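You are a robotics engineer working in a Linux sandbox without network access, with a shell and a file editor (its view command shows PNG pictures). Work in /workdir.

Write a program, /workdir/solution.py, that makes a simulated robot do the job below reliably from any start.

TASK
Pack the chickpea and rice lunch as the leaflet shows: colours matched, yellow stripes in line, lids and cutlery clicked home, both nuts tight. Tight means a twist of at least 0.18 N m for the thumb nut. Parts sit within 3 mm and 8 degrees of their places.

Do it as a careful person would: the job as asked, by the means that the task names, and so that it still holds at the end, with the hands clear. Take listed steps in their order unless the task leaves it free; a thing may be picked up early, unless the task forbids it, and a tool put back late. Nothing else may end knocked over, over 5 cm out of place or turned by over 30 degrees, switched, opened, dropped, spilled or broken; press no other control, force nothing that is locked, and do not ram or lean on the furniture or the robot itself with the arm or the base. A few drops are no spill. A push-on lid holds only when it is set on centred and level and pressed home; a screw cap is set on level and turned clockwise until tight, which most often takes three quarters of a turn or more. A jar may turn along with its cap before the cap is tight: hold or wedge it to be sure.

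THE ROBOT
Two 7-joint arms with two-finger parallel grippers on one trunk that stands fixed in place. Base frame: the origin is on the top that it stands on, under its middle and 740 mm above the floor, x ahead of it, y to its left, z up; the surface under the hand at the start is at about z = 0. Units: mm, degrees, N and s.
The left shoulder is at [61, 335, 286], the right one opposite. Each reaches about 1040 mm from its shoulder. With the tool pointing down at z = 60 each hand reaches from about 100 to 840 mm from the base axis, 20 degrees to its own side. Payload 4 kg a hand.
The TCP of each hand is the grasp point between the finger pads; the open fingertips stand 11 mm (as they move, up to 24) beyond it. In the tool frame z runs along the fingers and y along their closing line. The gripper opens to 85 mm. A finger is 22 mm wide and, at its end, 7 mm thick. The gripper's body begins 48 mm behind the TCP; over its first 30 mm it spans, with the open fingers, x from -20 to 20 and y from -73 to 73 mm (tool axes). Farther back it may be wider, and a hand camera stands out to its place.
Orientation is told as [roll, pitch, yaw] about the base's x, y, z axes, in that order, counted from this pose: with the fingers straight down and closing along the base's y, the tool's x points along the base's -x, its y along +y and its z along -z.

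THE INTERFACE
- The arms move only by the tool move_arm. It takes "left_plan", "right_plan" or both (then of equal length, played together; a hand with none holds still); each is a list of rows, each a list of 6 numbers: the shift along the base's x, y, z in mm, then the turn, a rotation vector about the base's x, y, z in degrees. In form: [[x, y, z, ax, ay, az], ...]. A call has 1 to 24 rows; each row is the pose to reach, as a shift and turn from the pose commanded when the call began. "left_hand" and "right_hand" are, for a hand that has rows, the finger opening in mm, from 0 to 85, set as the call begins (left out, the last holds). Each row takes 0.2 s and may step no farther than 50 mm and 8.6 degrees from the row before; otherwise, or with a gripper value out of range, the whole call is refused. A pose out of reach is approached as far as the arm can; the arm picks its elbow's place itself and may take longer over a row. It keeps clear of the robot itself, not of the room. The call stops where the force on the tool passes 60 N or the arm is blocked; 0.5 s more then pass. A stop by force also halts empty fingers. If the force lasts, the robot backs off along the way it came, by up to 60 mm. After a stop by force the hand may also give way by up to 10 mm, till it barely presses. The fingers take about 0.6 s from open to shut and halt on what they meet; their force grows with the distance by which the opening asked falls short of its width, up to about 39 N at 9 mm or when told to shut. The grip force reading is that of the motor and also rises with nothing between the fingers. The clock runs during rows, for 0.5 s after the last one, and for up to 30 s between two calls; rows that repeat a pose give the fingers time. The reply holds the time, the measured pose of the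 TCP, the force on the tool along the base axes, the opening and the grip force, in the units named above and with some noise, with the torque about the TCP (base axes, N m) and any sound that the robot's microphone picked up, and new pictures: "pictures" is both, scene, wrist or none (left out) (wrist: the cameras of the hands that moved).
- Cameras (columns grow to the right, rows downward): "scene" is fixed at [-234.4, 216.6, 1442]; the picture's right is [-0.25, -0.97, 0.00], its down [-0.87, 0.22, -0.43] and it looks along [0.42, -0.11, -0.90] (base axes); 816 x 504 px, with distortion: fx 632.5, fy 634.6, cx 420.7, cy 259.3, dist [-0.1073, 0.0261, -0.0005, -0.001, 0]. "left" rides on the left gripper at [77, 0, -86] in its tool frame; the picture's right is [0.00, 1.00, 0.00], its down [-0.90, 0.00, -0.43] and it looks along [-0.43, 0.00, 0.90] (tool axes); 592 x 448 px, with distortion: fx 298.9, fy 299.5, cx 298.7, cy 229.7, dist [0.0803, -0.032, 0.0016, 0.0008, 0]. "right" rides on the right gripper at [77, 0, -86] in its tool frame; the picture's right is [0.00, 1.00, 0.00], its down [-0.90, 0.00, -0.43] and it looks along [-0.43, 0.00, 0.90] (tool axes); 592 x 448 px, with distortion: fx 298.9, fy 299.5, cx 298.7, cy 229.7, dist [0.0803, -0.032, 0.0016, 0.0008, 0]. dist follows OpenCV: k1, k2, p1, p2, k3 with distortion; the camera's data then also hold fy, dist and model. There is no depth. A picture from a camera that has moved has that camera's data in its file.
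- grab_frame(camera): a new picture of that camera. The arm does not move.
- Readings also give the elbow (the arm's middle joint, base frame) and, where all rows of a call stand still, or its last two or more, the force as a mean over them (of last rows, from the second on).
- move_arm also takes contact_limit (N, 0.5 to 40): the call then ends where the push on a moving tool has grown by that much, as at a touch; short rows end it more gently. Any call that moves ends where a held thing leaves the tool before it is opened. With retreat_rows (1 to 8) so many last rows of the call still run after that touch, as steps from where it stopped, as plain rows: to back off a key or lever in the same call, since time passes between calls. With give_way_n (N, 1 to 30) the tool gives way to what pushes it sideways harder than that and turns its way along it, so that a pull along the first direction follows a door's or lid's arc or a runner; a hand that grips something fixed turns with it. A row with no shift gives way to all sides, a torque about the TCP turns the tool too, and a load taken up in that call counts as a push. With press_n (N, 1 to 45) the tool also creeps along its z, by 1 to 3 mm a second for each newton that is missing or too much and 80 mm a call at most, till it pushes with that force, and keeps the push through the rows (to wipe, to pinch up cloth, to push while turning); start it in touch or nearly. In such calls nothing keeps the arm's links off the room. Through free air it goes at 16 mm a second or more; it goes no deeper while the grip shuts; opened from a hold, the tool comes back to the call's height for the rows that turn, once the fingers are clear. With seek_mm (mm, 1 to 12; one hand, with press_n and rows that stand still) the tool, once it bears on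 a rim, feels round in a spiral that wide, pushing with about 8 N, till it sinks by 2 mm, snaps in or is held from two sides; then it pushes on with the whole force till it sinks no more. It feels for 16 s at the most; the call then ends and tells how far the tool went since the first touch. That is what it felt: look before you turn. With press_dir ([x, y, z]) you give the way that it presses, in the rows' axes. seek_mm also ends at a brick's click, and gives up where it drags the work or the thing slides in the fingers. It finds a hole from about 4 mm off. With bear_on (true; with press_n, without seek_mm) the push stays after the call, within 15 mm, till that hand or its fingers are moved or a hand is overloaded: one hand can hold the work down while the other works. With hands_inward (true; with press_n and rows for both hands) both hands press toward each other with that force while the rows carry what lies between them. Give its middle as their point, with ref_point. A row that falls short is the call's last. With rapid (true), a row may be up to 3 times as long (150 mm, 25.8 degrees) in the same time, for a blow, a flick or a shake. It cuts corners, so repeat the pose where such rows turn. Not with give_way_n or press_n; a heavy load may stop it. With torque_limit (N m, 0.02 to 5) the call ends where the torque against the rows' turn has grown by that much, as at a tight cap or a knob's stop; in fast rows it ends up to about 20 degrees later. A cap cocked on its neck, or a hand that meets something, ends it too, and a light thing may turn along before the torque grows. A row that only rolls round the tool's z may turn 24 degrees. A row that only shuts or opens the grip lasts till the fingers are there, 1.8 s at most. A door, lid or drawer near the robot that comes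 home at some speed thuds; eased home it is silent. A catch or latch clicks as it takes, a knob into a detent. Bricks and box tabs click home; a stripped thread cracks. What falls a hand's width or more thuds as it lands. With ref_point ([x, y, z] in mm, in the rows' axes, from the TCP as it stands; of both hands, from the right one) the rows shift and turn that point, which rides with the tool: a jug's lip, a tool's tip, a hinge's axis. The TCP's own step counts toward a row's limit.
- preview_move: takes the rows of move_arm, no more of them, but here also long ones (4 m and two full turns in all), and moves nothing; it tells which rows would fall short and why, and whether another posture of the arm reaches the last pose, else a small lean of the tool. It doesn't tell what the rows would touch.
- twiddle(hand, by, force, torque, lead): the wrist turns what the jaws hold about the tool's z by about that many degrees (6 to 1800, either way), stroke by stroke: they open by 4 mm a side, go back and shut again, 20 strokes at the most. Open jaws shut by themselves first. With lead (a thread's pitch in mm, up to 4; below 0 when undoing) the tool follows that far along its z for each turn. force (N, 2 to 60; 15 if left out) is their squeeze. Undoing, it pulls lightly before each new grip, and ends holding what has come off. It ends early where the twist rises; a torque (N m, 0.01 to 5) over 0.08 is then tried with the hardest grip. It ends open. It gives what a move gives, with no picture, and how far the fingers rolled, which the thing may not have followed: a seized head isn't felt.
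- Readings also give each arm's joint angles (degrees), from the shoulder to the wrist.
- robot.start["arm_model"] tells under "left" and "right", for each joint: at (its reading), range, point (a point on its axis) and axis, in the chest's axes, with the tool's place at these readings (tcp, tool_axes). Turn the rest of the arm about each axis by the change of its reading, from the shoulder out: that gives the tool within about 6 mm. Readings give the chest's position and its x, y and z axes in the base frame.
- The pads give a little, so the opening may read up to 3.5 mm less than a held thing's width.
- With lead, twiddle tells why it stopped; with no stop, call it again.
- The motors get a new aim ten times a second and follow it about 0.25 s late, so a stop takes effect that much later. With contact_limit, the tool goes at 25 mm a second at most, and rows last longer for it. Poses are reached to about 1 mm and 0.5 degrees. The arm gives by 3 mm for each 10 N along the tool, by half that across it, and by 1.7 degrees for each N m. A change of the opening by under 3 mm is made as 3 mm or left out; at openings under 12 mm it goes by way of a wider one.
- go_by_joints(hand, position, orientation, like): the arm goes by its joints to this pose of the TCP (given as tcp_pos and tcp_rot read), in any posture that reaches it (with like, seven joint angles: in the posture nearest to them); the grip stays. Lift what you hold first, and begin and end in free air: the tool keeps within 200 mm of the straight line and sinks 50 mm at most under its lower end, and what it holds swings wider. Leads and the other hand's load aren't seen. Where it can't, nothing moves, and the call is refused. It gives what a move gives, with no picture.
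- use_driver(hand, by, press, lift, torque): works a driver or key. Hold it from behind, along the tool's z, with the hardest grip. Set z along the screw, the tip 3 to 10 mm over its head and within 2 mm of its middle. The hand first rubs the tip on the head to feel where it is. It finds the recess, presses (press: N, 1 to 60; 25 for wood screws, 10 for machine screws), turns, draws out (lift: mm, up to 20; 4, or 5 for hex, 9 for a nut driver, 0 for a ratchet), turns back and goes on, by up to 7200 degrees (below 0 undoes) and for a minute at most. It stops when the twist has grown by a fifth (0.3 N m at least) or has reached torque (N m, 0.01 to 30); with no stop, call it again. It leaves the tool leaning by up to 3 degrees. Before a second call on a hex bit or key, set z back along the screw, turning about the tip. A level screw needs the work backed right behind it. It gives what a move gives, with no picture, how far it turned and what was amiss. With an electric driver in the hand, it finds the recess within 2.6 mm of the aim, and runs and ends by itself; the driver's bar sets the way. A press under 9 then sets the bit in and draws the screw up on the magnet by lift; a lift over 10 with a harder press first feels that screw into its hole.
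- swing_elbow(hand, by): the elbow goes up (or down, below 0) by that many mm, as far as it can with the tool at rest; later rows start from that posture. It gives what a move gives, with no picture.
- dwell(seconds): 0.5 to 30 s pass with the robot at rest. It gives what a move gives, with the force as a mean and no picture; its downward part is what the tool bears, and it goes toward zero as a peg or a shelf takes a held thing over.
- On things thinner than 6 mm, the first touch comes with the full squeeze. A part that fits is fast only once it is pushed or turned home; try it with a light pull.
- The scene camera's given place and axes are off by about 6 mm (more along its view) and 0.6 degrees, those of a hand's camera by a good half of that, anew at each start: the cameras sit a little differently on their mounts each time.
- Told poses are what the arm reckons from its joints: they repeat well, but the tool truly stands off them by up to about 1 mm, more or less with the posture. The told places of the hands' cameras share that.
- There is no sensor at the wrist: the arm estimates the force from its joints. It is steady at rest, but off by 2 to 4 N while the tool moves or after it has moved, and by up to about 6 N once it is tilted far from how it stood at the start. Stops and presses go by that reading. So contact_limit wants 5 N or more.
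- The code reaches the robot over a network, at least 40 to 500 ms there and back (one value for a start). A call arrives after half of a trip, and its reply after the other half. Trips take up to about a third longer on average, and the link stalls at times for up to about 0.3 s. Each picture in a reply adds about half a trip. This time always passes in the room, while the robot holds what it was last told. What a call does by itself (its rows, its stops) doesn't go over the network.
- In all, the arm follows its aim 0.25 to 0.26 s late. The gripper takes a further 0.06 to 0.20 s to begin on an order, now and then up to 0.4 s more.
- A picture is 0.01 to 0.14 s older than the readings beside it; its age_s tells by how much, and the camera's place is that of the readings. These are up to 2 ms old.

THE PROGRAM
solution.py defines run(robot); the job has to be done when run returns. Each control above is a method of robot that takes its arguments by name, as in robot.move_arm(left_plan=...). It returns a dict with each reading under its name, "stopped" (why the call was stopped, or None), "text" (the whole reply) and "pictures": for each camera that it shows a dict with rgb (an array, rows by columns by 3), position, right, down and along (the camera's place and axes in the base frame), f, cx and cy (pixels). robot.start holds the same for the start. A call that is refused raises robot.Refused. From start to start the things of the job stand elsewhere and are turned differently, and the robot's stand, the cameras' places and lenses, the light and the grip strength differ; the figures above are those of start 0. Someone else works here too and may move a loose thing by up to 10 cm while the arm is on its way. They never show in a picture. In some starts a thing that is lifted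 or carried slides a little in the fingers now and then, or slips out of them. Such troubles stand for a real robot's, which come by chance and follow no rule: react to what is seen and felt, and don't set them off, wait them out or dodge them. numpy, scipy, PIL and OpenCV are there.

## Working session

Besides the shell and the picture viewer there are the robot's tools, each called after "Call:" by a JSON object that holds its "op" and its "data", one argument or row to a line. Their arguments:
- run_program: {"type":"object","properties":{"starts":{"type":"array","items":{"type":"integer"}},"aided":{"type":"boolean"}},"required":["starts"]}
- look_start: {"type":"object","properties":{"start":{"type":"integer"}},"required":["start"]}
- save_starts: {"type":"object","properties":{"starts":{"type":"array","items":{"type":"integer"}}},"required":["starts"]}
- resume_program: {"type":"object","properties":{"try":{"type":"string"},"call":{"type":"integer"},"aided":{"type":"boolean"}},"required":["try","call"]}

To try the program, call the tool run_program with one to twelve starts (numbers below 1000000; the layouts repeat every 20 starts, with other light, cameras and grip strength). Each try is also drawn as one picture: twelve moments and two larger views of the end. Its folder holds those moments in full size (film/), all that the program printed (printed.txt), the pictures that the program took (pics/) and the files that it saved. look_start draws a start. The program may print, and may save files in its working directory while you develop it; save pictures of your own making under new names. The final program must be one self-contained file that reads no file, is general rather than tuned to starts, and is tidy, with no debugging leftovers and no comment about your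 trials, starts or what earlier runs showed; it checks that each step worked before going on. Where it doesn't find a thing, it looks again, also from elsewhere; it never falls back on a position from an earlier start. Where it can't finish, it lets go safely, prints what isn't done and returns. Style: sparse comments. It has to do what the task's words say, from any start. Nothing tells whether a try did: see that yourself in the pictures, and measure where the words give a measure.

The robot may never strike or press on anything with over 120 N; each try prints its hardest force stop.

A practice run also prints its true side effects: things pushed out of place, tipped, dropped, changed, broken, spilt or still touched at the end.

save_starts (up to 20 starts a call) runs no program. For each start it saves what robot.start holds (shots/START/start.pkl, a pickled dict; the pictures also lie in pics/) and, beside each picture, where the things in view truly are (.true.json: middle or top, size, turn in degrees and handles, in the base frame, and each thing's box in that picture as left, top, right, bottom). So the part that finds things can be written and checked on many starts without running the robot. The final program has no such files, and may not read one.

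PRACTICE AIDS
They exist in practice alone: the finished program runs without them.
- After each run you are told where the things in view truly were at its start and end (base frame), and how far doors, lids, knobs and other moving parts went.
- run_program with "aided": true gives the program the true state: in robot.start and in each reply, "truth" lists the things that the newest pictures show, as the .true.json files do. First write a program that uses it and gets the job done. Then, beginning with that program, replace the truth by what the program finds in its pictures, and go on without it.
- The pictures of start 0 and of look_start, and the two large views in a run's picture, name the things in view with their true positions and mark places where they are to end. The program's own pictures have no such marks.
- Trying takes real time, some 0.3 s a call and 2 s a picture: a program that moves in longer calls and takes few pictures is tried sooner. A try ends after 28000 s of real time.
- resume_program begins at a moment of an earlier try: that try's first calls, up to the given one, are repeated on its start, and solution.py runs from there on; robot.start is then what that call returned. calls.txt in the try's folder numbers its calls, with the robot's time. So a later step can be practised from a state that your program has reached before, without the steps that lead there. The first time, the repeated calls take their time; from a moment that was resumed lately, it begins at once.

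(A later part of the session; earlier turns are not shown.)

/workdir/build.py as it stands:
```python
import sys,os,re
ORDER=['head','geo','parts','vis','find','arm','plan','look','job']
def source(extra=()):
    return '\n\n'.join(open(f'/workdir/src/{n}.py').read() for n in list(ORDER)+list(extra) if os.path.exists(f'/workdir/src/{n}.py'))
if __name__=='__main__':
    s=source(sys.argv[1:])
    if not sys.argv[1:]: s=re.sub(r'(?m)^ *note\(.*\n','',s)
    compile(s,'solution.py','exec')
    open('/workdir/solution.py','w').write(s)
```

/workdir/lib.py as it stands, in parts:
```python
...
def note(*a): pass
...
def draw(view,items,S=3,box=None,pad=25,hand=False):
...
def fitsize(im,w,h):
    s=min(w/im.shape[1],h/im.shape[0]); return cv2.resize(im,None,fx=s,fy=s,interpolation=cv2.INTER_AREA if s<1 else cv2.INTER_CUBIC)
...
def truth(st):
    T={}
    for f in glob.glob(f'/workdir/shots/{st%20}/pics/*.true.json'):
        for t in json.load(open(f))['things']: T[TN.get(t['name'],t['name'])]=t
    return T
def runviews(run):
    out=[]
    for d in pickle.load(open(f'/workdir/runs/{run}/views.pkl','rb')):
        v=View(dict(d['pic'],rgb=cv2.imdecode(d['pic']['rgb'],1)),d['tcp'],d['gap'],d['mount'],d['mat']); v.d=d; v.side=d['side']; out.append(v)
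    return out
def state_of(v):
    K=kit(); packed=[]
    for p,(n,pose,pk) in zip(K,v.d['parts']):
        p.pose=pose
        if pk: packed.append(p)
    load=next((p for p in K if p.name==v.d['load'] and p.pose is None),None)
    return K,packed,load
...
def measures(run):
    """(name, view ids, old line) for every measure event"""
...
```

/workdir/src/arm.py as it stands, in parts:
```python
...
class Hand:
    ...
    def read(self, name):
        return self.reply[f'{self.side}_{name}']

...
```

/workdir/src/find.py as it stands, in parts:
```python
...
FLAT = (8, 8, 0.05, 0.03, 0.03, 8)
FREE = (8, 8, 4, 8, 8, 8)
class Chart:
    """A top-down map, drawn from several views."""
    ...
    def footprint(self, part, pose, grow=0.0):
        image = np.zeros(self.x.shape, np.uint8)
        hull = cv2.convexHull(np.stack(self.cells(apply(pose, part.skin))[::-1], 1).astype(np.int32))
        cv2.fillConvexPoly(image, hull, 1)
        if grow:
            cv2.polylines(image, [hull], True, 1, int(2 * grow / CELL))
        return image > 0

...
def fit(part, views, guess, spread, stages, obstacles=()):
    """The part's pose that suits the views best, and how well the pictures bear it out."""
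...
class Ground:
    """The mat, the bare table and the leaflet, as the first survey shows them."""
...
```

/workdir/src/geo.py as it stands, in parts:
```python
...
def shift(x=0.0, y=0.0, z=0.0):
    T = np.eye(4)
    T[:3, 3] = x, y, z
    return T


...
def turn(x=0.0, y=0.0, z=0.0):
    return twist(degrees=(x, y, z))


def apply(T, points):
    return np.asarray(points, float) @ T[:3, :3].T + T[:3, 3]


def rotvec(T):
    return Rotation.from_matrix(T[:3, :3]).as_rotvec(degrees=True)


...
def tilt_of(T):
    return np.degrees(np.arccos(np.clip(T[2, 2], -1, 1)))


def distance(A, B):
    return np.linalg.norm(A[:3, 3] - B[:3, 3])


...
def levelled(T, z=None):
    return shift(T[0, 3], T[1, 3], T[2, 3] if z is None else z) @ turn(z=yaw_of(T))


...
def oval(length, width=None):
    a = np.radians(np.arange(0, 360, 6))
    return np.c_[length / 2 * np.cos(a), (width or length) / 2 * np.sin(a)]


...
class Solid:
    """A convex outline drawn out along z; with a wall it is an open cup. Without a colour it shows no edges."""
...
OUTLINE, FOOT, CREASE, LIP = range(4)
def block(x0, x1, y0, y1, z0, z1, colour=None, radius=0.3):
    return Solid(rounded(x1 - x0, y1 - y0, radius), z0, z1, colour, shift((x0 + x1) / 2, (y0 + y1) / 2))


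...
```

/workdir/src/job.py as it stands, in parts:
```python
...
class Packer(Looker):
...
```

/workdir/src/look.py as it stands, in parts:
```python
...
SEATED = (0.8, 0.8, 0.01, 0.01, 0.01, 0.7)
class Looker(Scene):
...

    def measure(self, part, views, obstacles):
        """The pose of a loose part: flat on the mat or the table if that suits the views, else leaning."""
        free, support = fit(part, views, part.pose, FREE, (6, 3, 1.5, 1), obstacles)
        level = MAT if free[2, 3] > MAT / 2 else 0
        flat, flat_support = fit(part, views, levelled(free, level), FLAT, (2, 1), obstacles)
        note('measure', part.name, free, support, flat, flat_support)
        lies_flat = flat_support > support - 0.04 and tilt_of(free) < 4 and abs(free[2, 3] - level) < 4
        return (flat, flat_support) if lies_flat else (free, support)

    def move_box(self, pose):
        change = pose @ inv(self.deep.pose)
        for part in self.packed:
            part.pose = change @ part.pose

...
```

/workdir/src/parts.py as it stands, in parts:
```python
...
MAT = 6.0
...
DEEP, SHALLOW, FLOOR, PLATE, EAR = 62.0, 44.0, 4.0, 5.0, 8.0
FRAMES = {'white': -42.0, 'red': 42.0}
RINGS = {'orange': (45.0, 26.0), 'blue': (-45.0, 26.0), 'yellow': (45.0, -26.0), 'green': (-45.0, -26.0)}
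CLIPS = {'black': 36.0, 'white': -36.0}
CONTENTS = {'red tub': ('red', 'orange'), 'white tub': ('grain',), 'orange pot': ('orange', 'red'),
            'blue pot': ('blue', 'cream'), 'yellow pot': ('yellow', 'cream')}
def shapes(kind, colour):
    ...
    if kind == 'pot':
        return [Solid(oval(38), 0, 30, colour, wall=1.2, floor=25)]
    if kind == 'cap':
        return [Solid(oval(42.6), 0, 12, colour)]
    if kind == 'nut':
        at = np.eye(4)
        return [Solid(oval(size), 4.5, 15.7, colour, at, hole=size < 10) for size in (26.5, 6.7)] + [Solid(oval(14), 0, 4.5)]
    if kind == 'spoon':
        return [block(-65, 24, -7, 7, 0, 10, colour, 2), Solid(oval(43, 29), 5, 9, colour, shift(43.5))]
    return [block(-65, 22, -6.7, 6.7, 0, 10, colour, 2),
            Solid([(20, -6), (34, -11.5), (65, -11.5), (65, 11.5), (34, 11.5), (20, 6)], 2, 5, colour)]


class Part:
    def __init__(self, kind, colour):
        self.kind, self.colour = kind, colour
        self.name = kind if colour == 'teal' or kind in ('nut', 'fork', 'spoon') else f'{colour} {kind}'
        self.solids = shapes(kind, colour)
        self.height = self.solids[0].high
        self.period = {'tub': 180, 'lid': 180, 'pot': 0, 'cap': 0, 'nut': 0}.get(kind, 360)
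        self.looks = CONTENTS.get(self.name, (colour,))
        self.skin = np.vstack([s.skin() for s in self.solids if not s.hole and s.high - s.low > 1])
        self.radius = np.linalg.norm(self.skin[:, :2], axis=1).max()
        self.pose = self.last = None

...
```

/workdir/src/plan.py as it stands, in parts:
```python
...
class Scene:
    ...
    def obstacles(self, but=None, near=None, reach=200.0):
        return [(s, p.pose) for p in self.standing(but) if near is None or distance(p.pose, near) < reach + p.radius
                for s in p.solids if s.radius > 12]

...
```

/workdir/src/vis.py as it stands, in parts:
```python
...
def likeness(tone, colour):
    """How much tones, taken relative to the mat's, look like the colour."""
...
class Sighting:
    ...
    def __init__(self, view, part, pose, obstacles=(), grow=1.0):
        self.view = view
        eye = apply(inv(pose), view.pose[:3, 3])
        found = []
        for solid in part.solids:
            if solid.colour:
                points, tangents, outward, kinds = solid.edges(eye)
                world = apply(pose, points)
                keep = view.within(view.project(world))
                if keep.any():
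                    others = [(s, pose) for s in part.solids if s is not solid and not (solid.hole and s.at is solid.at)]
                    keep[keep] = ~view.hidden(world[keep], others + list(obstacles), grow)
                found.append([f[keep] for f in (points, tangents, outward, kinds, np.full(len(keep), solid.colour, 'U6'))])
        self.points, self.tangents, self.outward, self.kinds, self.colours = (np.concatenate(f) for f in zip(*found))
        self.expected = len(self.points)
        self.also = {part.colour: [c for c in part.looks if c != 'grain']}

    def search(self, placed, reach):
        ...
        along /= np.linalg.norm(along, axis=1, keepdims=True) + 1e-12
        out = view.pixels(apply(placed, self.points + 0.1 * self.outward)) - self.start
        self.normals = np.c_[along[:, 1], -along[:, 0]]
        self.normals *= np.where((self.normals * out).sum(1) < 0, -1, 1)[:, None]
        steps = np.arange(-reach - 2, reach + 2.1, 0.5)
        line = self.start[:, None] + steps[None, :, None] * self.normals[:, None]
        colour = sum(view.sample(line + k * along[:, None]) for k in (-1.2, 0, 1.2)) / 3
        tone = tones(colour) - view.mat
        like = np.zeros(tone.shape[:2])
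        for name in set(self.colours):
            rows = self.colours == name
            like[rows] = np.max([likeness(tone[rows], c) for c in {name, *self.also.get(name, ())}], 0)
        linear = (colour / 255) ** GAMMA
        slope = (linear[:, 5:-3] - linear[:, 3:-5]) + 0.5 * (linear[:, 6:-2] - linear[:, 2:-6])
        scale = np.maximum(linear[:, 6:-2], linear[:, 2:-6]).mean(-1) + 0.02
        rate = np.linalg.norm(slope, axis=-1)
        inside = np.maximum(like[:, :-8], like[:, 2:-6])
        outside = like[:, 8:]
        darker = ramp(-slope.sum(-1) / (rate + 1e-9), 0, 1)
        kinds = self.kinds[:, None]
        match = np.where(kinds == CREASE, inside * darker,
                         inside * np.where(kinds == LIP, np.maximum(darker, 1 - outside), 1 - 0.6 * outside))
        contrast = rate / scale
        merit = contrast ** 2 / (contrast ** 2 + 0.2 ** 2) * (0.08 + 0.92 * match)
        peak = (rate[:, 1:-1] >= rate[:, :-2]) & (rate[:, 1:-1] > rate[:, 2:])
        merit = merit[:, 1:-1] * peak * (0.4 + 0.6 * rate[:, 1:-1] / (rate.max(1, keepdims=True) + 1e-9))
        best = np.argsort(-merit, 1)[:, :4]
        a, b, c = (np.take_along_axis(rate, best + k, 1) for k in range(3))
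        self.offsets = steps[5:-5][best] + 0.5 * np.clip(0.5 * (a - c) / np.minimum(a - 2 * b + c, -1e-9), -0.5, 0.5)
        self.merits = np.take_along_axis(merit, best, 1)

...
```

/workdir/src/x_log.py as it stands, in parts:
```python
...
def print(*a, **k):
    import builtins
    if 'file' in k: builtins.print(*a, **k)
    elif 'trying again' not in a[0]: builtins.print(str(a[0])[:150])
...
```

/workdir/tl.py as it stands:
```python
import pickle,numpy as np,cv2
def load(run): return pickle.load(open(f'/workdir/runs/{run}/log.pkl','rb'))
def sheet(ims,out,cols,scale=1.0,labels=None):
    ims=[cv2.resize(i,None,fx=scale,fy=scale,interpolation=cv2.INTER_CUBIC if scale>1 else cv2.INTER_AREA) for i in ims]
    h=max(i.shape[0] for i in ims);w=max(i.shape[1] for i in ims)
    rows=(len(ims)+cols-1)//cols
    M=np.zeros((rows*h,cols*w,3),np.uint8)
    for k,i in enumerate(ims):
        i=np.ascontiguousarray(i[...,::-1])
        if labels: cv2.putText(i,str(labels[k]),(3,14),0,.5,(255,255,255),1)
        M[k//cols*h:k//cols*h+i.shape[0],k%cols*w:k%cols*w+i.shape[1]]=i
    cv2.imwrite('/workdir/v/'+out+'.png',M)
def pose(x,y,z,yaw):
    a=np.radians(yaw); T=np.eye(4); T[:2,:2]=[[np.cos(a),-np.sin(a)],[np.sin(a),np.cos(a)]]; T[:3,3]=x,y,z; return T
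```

```bash
cd /workdir && cp -r src v/src_022 && python3 - <<'E'
import re
def sub(f,a,b):
    s=open(f).read(); assert s.count(a)==1,(f,a,s.count(a)); open(f,'w').write(s.replace(a,b))
sub('src/parts.py',"""        return [block(-65, 24, -7, 7, 0, 10, colour, 2), Solid(oval(43, 29), 5, 9, colour, shift(43.5))]""",
"""        return [block(-65, 23, -7, 7, 6.5, 10, colour, 2), block(-64, 23, -6, 6, 0, 6),
                Solid(oval(44.5, 31), 9.5, 11, colour, shift(43.5))]""")
sub('src/parts.py',"block(-65, 22, -6.7, 6.7, 0, 10, colour, 2)","block(-65, 22, -6.7, 6.7, 1.5, 10, colour, 2)")
sub('src/parts.py',"CONTENTS = {","CUTLERY = ('fork', 'spoon')\nCONTENTS = {")
sub('src/parts.py',"kind in ('nut', 'fork', 'spoon')","kind in ('nut', *CUTLERY)")
s=open('src/look.py').read()
a=s.index('    def measure(self'); b=s.index('    def move_box')
s=s[:a]+'''    def measure(self, part, views, obstacles):
        """The pose of a loose part. Away from the mat's edge it takes good evidence to think it leaning."""
        def best(guesses, spread):
            return max((fit(part, views, guess, spread, (6, 3, 1.5, 1), obstacles) for guess in guesses), key=lambda f: f[1])

        on_mat = self.ground.mat[self.ground.chart.footprint(part, part.pose, 8)].all()
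        flat = best([levelled(part.pose, z) @ turn(z=yaw) for z in ((MAT,) if on_mat else (MAT, 0))
                     for yaw in ((0, 180) if part.kind in CUTLERY else (0,))], FLAT)
        free = best([part.pose, flat[0]], FREE)
        note('measure', part.name, *free, *flat, on_mat)
        return flat if flat[1] > free[1] - (0.15 if on_mat else 0.02) else free

'''+s[b:]
open('src/look.py','w').write(s)
E
cat > t13.py <<'E'
from lib import *
import re,sys,os
from multiprocessing import Pool
class R: 
    start=pickle.load(open('shots/0/start.pkl','rb'))
def one(r):
    st=int(r.split('start')[1]); T=truth(st); V=runviews(r); J=Packer(R); J.ground=Ground(Chart(V[:9])); out=[]
    for v in V[:9]: v.masks={}
    for n,ids,l in measures(r):
        vs=[V[i] for i in ids]; K,packed,_=state_of(vs[1]); J.parts=K; J.packed=packed
        part=min((p for p in K if p.name==n and p.pose is not None),key=lambda p:distance(p.pose,vs[1].tool))
        got=[]
        import lib; lib.note=lambda *a: got.append(a)
        pose,s=J.measure(part,vs,J.obstacles(part,part.pose))
        _,_,fr,sf,fl,sl,on=got[-1]
        c=apply(pose,(0,0,part.height/2+(0.5 if n in CUTLERY else 0)))
        t=T.get(n); ok=t and np.hypot(*(c[:2]-t['centre'][:2]))<8 and n not in('cover','deep')
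        ez=c[2]-t['centre'][2] if ok else 0; et=tilt_of(pose)-t['tilt'] if ok else 0
        flag=abs(ez)>1.8 or abs(et)>3.5 or s<0.6 or (on and sf-sl>0.1) or (not ok and (tilt_of(pose)>0.5 or pose[2,3]<5))
        out.append((flag,ez,et,f"{r[4:]} {n} {c.round(0)} t{tilt_of(pose):.0f} on={int(on)} flat {sl:.2f} free {sf:.2f} "+(f"err z {ez:.1f} tilt {et:.1f} xy {np.hypot(*(c[:2]-t['centre'][:2])):.1f}" if ok else 'no truth')))
        for v in vs: v.masks={}
    return out
if __name__=='__main__':
    runs=[r for r in sorted(os.listdir('runs')) if r[:3] in sys.argv[1:] and os.path.exists(f'runs/{r}/views.pkl')]
    n=0
    for out in Pool(2).imap(one,runs):
        for flag,ez,et,l in out:
            n+=1
            if flag: print(l,flush=True)
    print(n)
E
python3 t13.py 021 022
```

```text
start30 white tub [253. 677.  27.] t1 on=0 flat 0.28 free 0.30 err z 0.3 tilt -4.0 xy 1.5
start30 white tub [330. 696.  23.] t0 on=0 flat 0.79 free 0.80 no truth
start30 nut [181. -31.  10.] t26 on=0 flat 0.48 free 0.78 no truth
start30 nut [181. 313.   9.] t8 on=0 flat 0.59 free 0.72 no truth
start33 red lid [305. 373.  12.] t0 on=1 flat 0.40 free 0.36 err z -0.0 tilt 0.0 xy 0.4
start33 nut [431. 376.  14.] t0 on=1 flat 0.53 free 0.54 no truth
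start33 spoon [183.  57.  11.] t0 on=0 flat 0.68 free 0.64 err z 2.5 tilt -42.0 xy 1.4
start33 spoon [178.  59.   5.] t0 on=0 flat 0.95 free 0.95 err z -3.5 tilt -42.0 xy 4.1
start36 yellow cap [ 246. -349.   10.] t9 on=0 flat 0.62 free 0.97 no truth
start37 red tub [288. 478.  29.] t0 on=1 flat 0.34 free 0.42 err z -0.0 tilt 0.0 xy 1.2
start37 nut [178. 399.  16.] t4 on=0 flat 0.76 free 0.81 no truth
start37 spoon [189. 189.   9.] t7 on=0 flat 0.77 free 0.83 err z -3.4 tilt 7.0 xy 1.1
start39 green cap [ 179. -407.    7.] t1 on=0 flat 0.81 free 0.87 no truth
start29 blue cap [179. -16.   9.] t18 on=0 flat 0.60 free 0.78 no truth
start29 green cap [182.  66.  11.] t11 on=0 flat 0.70 free 0.88 no truth
start29 nut [470.  51. 128.] t2 on=1 flat 0.22 free 0.66 no truth
start29 fork [315. 139.  12.] t0 on=1 flat 0.58 free 0.50 err z -0.5 tilt 0.0 xy 1.6
start40 nut [181. 234.   9.] t10 on=0 flat 0.81 free 0.84 no truth
start41 green pot [261. -62.  19.] t1 on=0 flat 0.70 free 0.78 err z -2.0 tilt 1.2 xy 0.6
start41 nut [181. 279.  11.] t25 on=0 flat 0.21 free 0.56 no truth
start42 fork [380. 247.  12.] t0 on=1 flat 0.52 free 0.57 no truth
start43 nut [180. 108.  11.] t21 on=0 flat 0.56 free 0.76 no truth
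start45 nut [183. 357.  11.] t36 on=0 flat 0.36 free 0.75 no truth
start45 nut [181. 346.  10.] t6 on=0 flat 0.76 free 0.80 no truth
start51 orange pot [128.  46.  20.] t10 on=0 flat 0.48 free 0.63 err z 0.6 tilt -3.6 xy 1.2
start51 fork [153. -35.  12.] t5 on=0 flat 0.65 free 0.72 no truth
318
```

```bash
cd /workdir && grep -A1 -h "^measure red tub" runs/021_start37/log.txt | cut -c1-120; grep -A1 -h "^measure red lid" runs/021_start33/log.txt | cut -c1-120; python3 - <<'E'
from lib import *
for r,k in (('021_start33',0),('022_start45',0),('021_start37',0),('022_start51',0)):
    V=runviews(r); _,ids,l=[m for m in measures(r) if m[0]=='spoon'][k]; vs=[V[i] for i in ids]
    K,_,_=state_of(vs[1]); p=[q for q in K if q.name=='spoon'][0]; T=truth(int(r.split('start')[1]))['spoon']
    print(r,T['centre'],T['tilt'],T['foot_top_z'])
    for z in (0,6):
      for roll in (-35,0,35):
        g=levelled(p.pose,z)@shift(z=5)@turn(x=roll)@shift(z=-5)
        a,s=fit(p,vs,g,FREE,(6,3,1.5,1)); print('  ',z,roll,'%.2f'%s,apply(a,(0,0,5.5)),rotvec(inv(levelled(a))@a))
E
```

```text
measure red tub [287.3 477.2 3.0 y93.7 t1.2] 0.42 [287.3 477.5 0.0 y93.3 t0.0] 0.41
TROUBLE the red tub is not where it was
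--
measure red tub [227.7 482.8 5.9 y94.9 t0.1] 0.86 [227.7 482.8 6.0 y94.9 t0.0] 0.86
  view 30 call 94 left [253.0 485.3 53.9 y4.9 t10.0] (0.80 0.38 0.42) [-30, 28, 4, 134, 6, 27, -157]
measure red lid [304.3 374.4 9.0 y88.4 t9.9] 0.36 [305.4 373.0 6.0 y88.1 t0.0] 0.40
TROUBLE the red lid is not where it was
--
measure red lid [280.2 468.0 5.7 y87.7 t0.2] 0.91 [280.3 468.0 6.0 y87.6 t0.0] 0.90
  view 44 call 154 left [296.5 467.1 30.7 y177.8 t20.0] (-0.54 -0.25 0.41) [-32, 39, -15, 121, 25, 42, 0]
--
measure red lid [327.4 464.7 5.8 y50.7 t0.1] 0.99 [327.4 464.7 6.0 y50.7 t0.0] 0.98
  view 50 call 173 left [344.1 451.4 27.4 y-39.2 t0.1] (0.43 -0.03 -0.31) [-29, 33, -7, 132, 14, 16, -132]
021_start33 [182.0, 58.0, 9.0] 42 [-5.0, 23.0]
   0 -35 0.67 [181.23  57.54   9.71] [-29.49   1.65  -0.44]
   0 0 0.62 [181.74  57.82   7.01] [-4.05  3.17 -0.11]
   0 35 0.61 [182.1   58.37   9.59] [42.53  0.47  0.18]
   6 -35 0.67 [181.51  57.4   10.88] [-29.51   0.55  -0.15]
   6 0 0.64 [182.37  57.62   9.07] [-1.81  0.88 -0.01]
   6 35 0.61 [182.2   58.35   9.94] [42.66  0.14  0.06]
022_start45 [186.0, 21.0, 11.0] 6 [0.0, 23.0]
   0 -35 0.66 [185.65  21.13  11.06] [-32.46  -2.35   0.68]
   0 0 0.83 [186.58  22.56  12.3 ] [ 3.82 -2.51 -0.08]
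   0 35 0.83 [186.63  22.74  12.64] [ 5.52 -2.32 -0.11]
   6 -35 0.67 [185.68  21.22  11.35] [-32.62  -2.09   0.61]
   6 0 0.83 [186.61  22.67  12.61] [ 3.91 -2.26 -0.08]
   6 35 0.83 [186.65  22.81  12.85] [ 5.63 -2.14 -0.11]
021_start37 [189.0, 188.0, 12.0] 0 [6.0, 17.0]
   0 -35 0.69 [188.72 189.6    9.63] [-29.63   0.98  -0.26]
   0 0 0.78 [190.13 187.75  11.05] [ 0.83 -0.13 -0.  ]
   0 35 0.77 [190.49 187.46  11.94] [ 4.87 -1.14 -0.05]
   6 -35 0.70 [188.79 189.48  10.17] [-31.28   0.48  -0.13]
   6 0 0.78 [190.23 187.69  11.31] [ 1.47 -0.38 -0.  ]
   6 35 0.77 [190.56 187.4   12.19] [ 5.36 -1.38 -0.06]
022_start51 [133.0, 196.0, 10.0] 15 [-3.0, 23.0]
   0 -35 0.86 [131.88 195.17   8.06] [-6.5   2.73 -0.16]
   0 0 0.91 [132.35 194.92   8.78] [4.59 3.97 0.16]
   0 35 0.95 [133.29 195.1    8.28] [20.27  1.87  0.33]
   6 -35 0.86 [131.8  195.09   8.53] [-6.91  3.35 -0.2 ]
   6 0 0.93 [132.64 194.78   9.32] [10.03  4.64  0.41]
   6 35 0.95 [133.25 195.06   8.54] [20.18  2.23  0.4 ]
```

```bash
cd /workdir && grep -h "^grip" runs/02[12]_*/log.txt | python3 -c "
import sys,re,collections
D=collections.defaultdict(list)
for l in sys.stdin:
    m=re.match(r'grip (.*?) ([\d.]+) ',l); k=m.group(1).split()[-1]; D[k].append(float(m.group(2)))
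for k,v in D.items():
    v=sorted(v); print(k,len(v),v[:4],v[len(v)//2],v[-4:])
"; grep -h "^before" runs/02[12]_*/log.txt | awk '{print $NF}' | sort -n | head -20 | tr '\n' ' '; echo; grep -h "^RESULT" runs/02[12]_*/log.txt | awk '{print $NF, $2, $3}' | sort -n | head -12 | tr '\n' ';'; echo;  grep -h "^box" runs/02[12]_*/log.txt | awk '{print $NF}' | sort -n | head -12 | tr '\n' ' '; echo; grep -h "^nut" runs/02[12]_*/log.txt | awk '{print $NF}' | sort -n | head -12 | tr '\n' ' '; echo; grep -h "^mount" runs/02[12]_*/log.txt | awk '{print $15}' | sort -n | head -5 | tr '\n' ' '; echo; grep -h "^guide" runs/02[12]_*/log.txt | awk '{print $NF, $2, $3}' | sort -n | head -12 | tr '\n' ';'; echo; grep -h "^measure" runs/02[12]_*/log.txt | awk '{a=$NF; b=$(NF-6); print (a>b?a:b), $2, $3}' | sort -n | head -14 | tr '\n' ';'
```

```text
tub 33 [51.8, 51.8, 51.9, 51.9] 52.0 [52.2, 52.2, 52.4, 52.4]
lid 32 [57.0, 57.0, 57.0, 57.1] 57.2 [57.4, 57.5, 57.5, 57.7]
shallow 16 [2.7, 2.7, 2.7, 2.7] 2.8 [2.9, 3.0, 3.0, 3.0]
pot 65 [37.1, 37.1, 37.2, 37.2] 37.6 [38.1, 38.1, 38.1, 38.2]
cap 63 [0.0, 0.0, 42.7, 42.7] 43.2 [43.7, 43.7, 43.7, 43.7]
cover 15 [11.8, 11.8, 11.9, 11.9] 12.0 [12.1, 12.1, 12.1, 12.2]
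nut 46 [0.0, 24.8, 24.8, 24.8] 26.1 [27.2, 27.2, 27.4, 27.4]
spoon 16 [0.0, 0.0, 13.9, 13.9] 14.1 [14.4, 14.4, 14.8, 14.9]
fork 18 [0.0, 13.9, 13.9, 13.9] 14.0 [14.4, 14.4, 14.4, 14.4]
0.00 0.01 0.01 0.28 0.28 0.29 0.30 0.32 0.34 0.38 0.39 0.39 0.40 0.46 0.48 0.48 0.49 0.49 0.49 0.52 
0.39 blue pot;0.40 blue pot;0.41 blue pot;0.41 blue pot;0.46 blue pot;0.46 blue pot;0.48 blue pot;0.49 blue pot;0.49 blue pot;0.50 blue pot;0.50 blue pot;0.50 blue pot;
0.45 0.45 0.49 0.50 0.50 0.50 0.50 0.51 0.51 0.51 0.51 0.51 
0.72 0.72 0.72 0.73 0.73 0.75 0.75 0.76 0.76 0.77 0.77 0.77 
0.70 0.70 0.72 0.73 0.73 
0.38 blue pot;0.42 blue pot;0.44 blue pot;0.46 blue pot;0.47 blue pot;0.47 cover [0.1;0.48 steel rods;0.49 blue pot;0.50 blue pot;0.51 blue pot;0.51 blue pot;0.51 blue pot;
0.30 white tub;0.40 red lid;0.42 fork [358.6;0.42 red tub;0.43 fork [316.0;0.54 nut [430.0;0.55 nut [184.1;0.58 fork [315.0;0.58 fork [380.4;0.58 orange pot;0.62 blue pot;0.62 fork [349.5;0.63 blue pot;0.63 spoon [178.7;
```

```bash
cd /workdir && cat > t14.py <<'E'
from lib import *
import os,sys
name=sys.argv[1]; ims=[]
for r in sorted(os.listdir('runs')):
    if r[:3] in('021','022') and os.path.exists(f'runs/{r}/views.pkl'):
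        cur=None; hit=None
        for l in open(f'runs/{r}/log.txt'):
            if l.startswith('  view'): cur=int(l.split()[1])
            if l.startswith('RESULT '+name) and hit is None: hit=(cur,float(l.split()[-1]))
        if hit and hit[1]<float(sys.argv[2]) and len(ims)<6:
            V=runviews(r); v=V[hit[0]]; K,packed,_=state_of(V[hit[0]+1]); p=[q for q in K if q.name==name][0]
            obs=[(s,q.pose) for q in packed if q is not p for s in q.solids if s.radius>12]
            ims.append(fitsize(draw(v,[(p,p.pose,obs)],6,pad=14),600,500)); print(r,hit)
sheet(ims,'a',3)
E
python3 t14.py "blue pot" 0.5
```

```text
021_start28 (59, 0.49)
021_start33 (90, 0.41)
021_start36 (68, 0.46)
022_start29 (102, 0.48)
022_start41 (82, 0.39)
022_start42 (70, 0.41)
```

View /workdir/v/a.png

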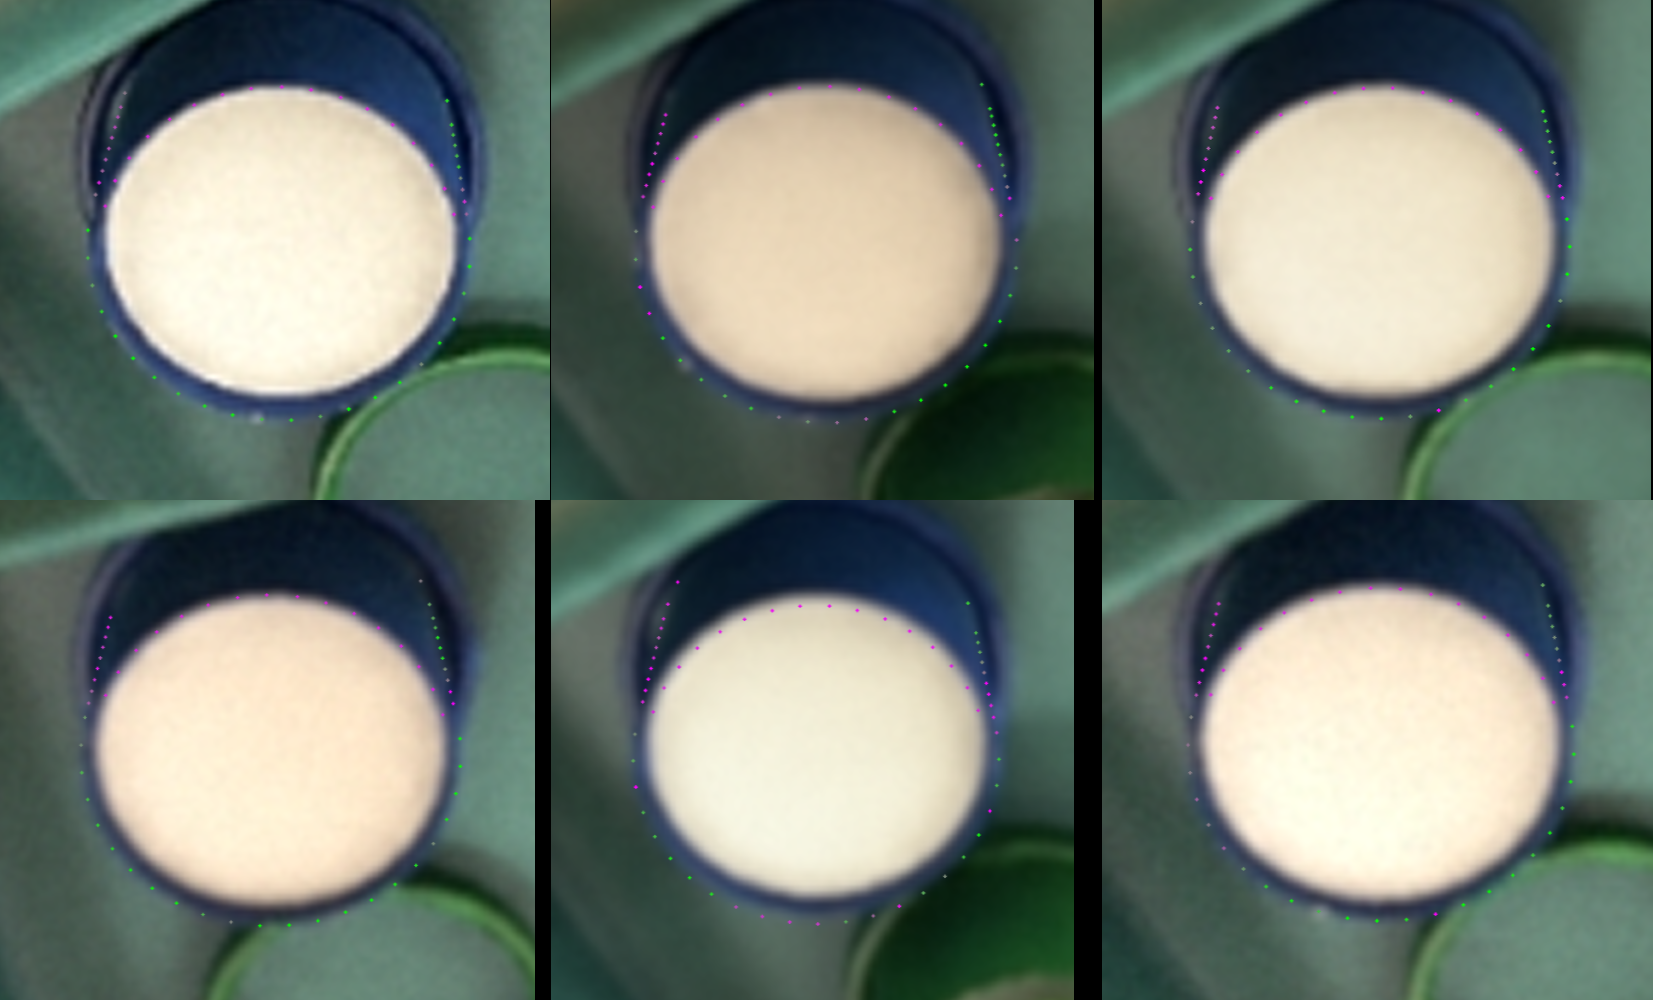

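```bash
cd /workdir && cat > t15.py <<'E'
from lib import *
import os,sys,collections
from multiprocessing import Pool
def one(r):
    V=runviews(r); out=[]; cur=None
    for l in open(f'runs/{r}/log.txt'):
        if l.startswith('  view'): cur=int(l.split()[1])
        w=l.split()
        if l.startswith('RESULT') and w[2] in('pot','tub') and float(w[-1])>0.4:
            name=w[1]+' '+w[2]; v=V[cur]; K,packed,_=state_of(V[cur+1]); p=[q for q in K if q.name==name][0]
            host=K[0] if w[2]=='tub' else K[1]
            seat=host.pose@(shift(FRAMES[w[1]],0,FLOOR) if w[2]=='tub' else shift(*RINGS[w[1]],FLOOR))
            obs=[(s,q.pose) for q in packed if q is not p for s in q.solids if s.radius>12]
            a,s=fit(p,[v],seat,SEATED,(3,1.5,1),obs); d=inv(v.tool)[:3,:3]@(a[:3,3]-seat[:3,3])
            out.append(('seat '+name,s,d[0],d[1])); v.masks={}
        if l.startswith('held') and V[cur].d['load'] is None:
            pass
    T=truth(int(r.split('start')[1]))
    for n,ids,l in measures(r):
        if n.split()[-1] in('pot','tub') and T[n]['tilt']==0:
            vs=[V[i] for i in ids]; K,_,_=state_of(vs[1]); p=[q for q in K if q.name==n][0]
            if np.hypot(*(p.pose[:2,3]-T[n]['centre'][:2]))>6: continue
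            g=levelled(p.pose,T[n]['foot_top_z'][0]); a,s=fit(p,vs,g,FLAT,(6,3,1.5,1)); b,s2=fit(p,vs,a,FREE,(6,3,1.5,1))
            out.append(('free '+n,s,b[2,3]-a[2,3],tilt_of(b)))
    return out
if __name__=='__main__':
    D=collections.defaultdict(list)
    for out in Pool(2).imap(one,[r for r in sorted(os.listdir('runs')) if r[:3] in('021','022') and os.path.exists(f'runs/{r}/views.pkl')]):
        for k,*x in out: D[k].append(x)
    for k in sorted(D): x=np.array(D[k]); print(k.ljust(16),len(x),'min %.2f'%x[:,0].min(),'mean',x.mean(0),'sd',x.std(0))
E
python3 t15.py; python3 - <<'E'
def sub(f,a,b):
    s=open(f).read(); assert s.count(a)==1,(f,a,s.count(a)); open(f,'w').write(s.replace(a,b))
sub('src/vis.py',"""        self.also = {part.colour: [c for c in part.looks if c != 'grain']}
""","""        self.foods = [c for c in part.looks if c not in (part.colour, 'grain')]
""")
sub('src/vis.py',"""        like = np.zeros(tone.shape[:2])
        for name in set(self.colours):
            rows = self.colours == name
            like[rows] = np.max([likeness(tone[rows], c) for c in {name, *self.also.get(name, ())}], 0)
""","""        food = np.max([np.zeros(tone.shape[:2])] + [likeness(tone, name) for name in self.foods], 0)
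        like = food.copy()
        for name in set(self.colours):
            rows = self.colours == name
            like[rows] = np.maximum(like[rows], likeness(tone[rows], name))
""")
sub('src/vis.py',"""        kinds = self.kinds[:, None]
        match = np.where(kinds == CREASE, inside * darker,
                         inside * np.where(kinds == LIP, np.maximum(darker, 1 - outside), 1 - 0.6 * outside))
""","""        kinds = self.kinds[:, None]
        lip = np.maximum(inside * np.maximum(darker, 1 - outside), food[:, 8:] * (1 - food[:, :-8]))
        match = np.where(kinds == LIP, lip, inside * np.where(kinds == CREASE, darker, 1 - 0.6 * outside))
""")
E
echo; python3 t15.py
```

```text
multiprocessing.pool.RemoteTraceback: 
"""
Traceback (most recent call last):
  File "/workdir/t15.py", line 20, in one
    if n.split()[-1] in('pot','tub') and T[n]['tilt']==0:
                                         ~^^^
KeyError: 'white tub'
"""

The above exception was the direct cause of the following exception:

Traceback (most recent call last):
  File "/workdir/t15.py", line 28, in <module>
    for out in Pool(2).imap(one,[r for r in sorted(os.listdir('runs')) if r[:3] in('021','022') and os.path.exists(f'runs/{r}/views.pkl')]):
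               ~~~~~~~~~~~~^^^^^^^^^^^^^^^^^^^^^^^^^^^^^^^^^^^^^^^^^^^^^^^^^^^^^^^^^^^^^^^^^^^^^^^^^^^^^^^^^^^^^^^^^^^^^^^^^^^^^^^^^^^^^^^^
KeyError: 'white tub'
multiprocessing.pool.RemoteTraceback: 
"""
Traceback (most recent call last):
  File "/workdir/t15.py", line 20, in one
    if n.split()[-1] in('pot','tub') and T[n]['tilt']==0:
                                         ~^^^
KeyError: 'white tub'
"""

The above exception was the direct cause of the following exception:

Traceback (most recent call last):
  File "/workdir/t15.py", line 28, in <module>
    for out in Pool(2).imap(one,[r for r in sorted(os.listdir('runs')) if r[:3] in('021','022') and os.path.exists(f'runs/{r}/views.pkl')]):
               ~~~~~~~~~~~~^^^^^^^^^^^^^^^^^^^^^^^^^^^^^^^^^^^^^^^^^^^^^^^^^^^^^^^^^^^^^^^^^^^^^^^^^^^^^^^^^^^^^^^^^^^^^^^^^^^^^^^^^^^^^^^^
KeyError: 'white tub'
```

```bash
cd /workdir && sed -i "s/in('pot','tub') and T\[n\]/in('pot','tub') and n in T and T[n]/" t15.py && cp src/vis.py v/vis_new.py && cp v/src_022/vis.py src/vis.py && python3 t15.py; cp v/vis_new.py src/vis.py; echo; python3 t15.py
```

```text
free blue pot    10 min 0.60 mean [ 0.74 -0.43  0.68] sd [0.07 0.39 0.44]
free green pot   14 min 0.67 mean [ 0.75 -1.21  1.24] sd [0.06 0.56 0.51]
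free orange pot  9 min 0.83 mean [0.89 0.33 0.45] sd [0.03 0.6  0.2 ]
free red tub     11 min 0.34 mean [ 0.73 -0.81  0.8 ] sd [0.14 1.14 0.65]
free white tub   6 min 0.74 mean [0.79 0.43 0.44] sd [0.05 0.41 0.18]
free yellow pot  15 min 0.75 mean [0.85 0.19 0.48] sd [0.04 0.21 0.26]
seat blue pot    14 min 0.42 mean [ 0.49  0.82 -0.36] sd [0.03 0.32 0.39]
seat green pot   15 min 0.68 mean [ 0.81  0.56 -0.03] sd [0.06 0.18 0.23]
seat orange pot  15 min 0.65 mean [ 0.84  0.55 -0.19] sd [0.09 0.46 0.39]
seat red tub     15 min 0.69 mean [ 0.82  0.03 -0.09] sd [0.05 0.33 0.24]
seat white tub   15 min 0.67 mean [ 0.78  0.27 -0.12] sd [0.04 0.42 0.24]
seat yellow pot  15 min 0.55 mean [ 0.8   0.53 -0.03] sd [0.1  0.25 0.4 ]

free blue pot    10 min 0.68 mean [ 0.83 -0.72  0.37] sd [0.07 0.54 0.22]
free green pot   14 min 0.67 mean [ 0.75 -1.21  1.24] sd [0.06 0.56 0.51]
free orange pot  9 min 0.83 mean [0.89 0.33 0.45] sd [0.03 0.59 0.21]
free red tub     11 min 0.34 mean [ 0.73 -0.81  0.8 ] sd [0.14 1.14 0.65]
free white tub   6 min 0.74 mean [0.79 0.43 0.44] sd [0.05 0.41 0.18]
free yellow pot  15 min 0.75 mean [0.86 0.2  0.48] sd [0.04 0.21 0.26]
seat blue pot    14 min 0.45 mean [ 0.69  0.67 -0.18] sd [0.07 0.33 0.39]
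seat green pot   15 min 0.68 mean [ 0.81  0.56 -0.03] sd [0.06 0.18 0.23]
seat orange pot  15 min 0.69 mean [ 0.85  0.66 -0.19] sd [0.07 0.52 0.39]
seat red tub     15 min 0.69 mean [ 0.82  0.02 -0.09] sd [0.05 0.32 0.24]
seat white tub   15 min 0.67 mean [ 0.78  0.27 -0.12] sd [0.04 0.42 0.24]
seat yellow pot  15 min 0.74 mean [ 0.84  0.53 -0.04] sd [0.06 0.26 0.39]
```

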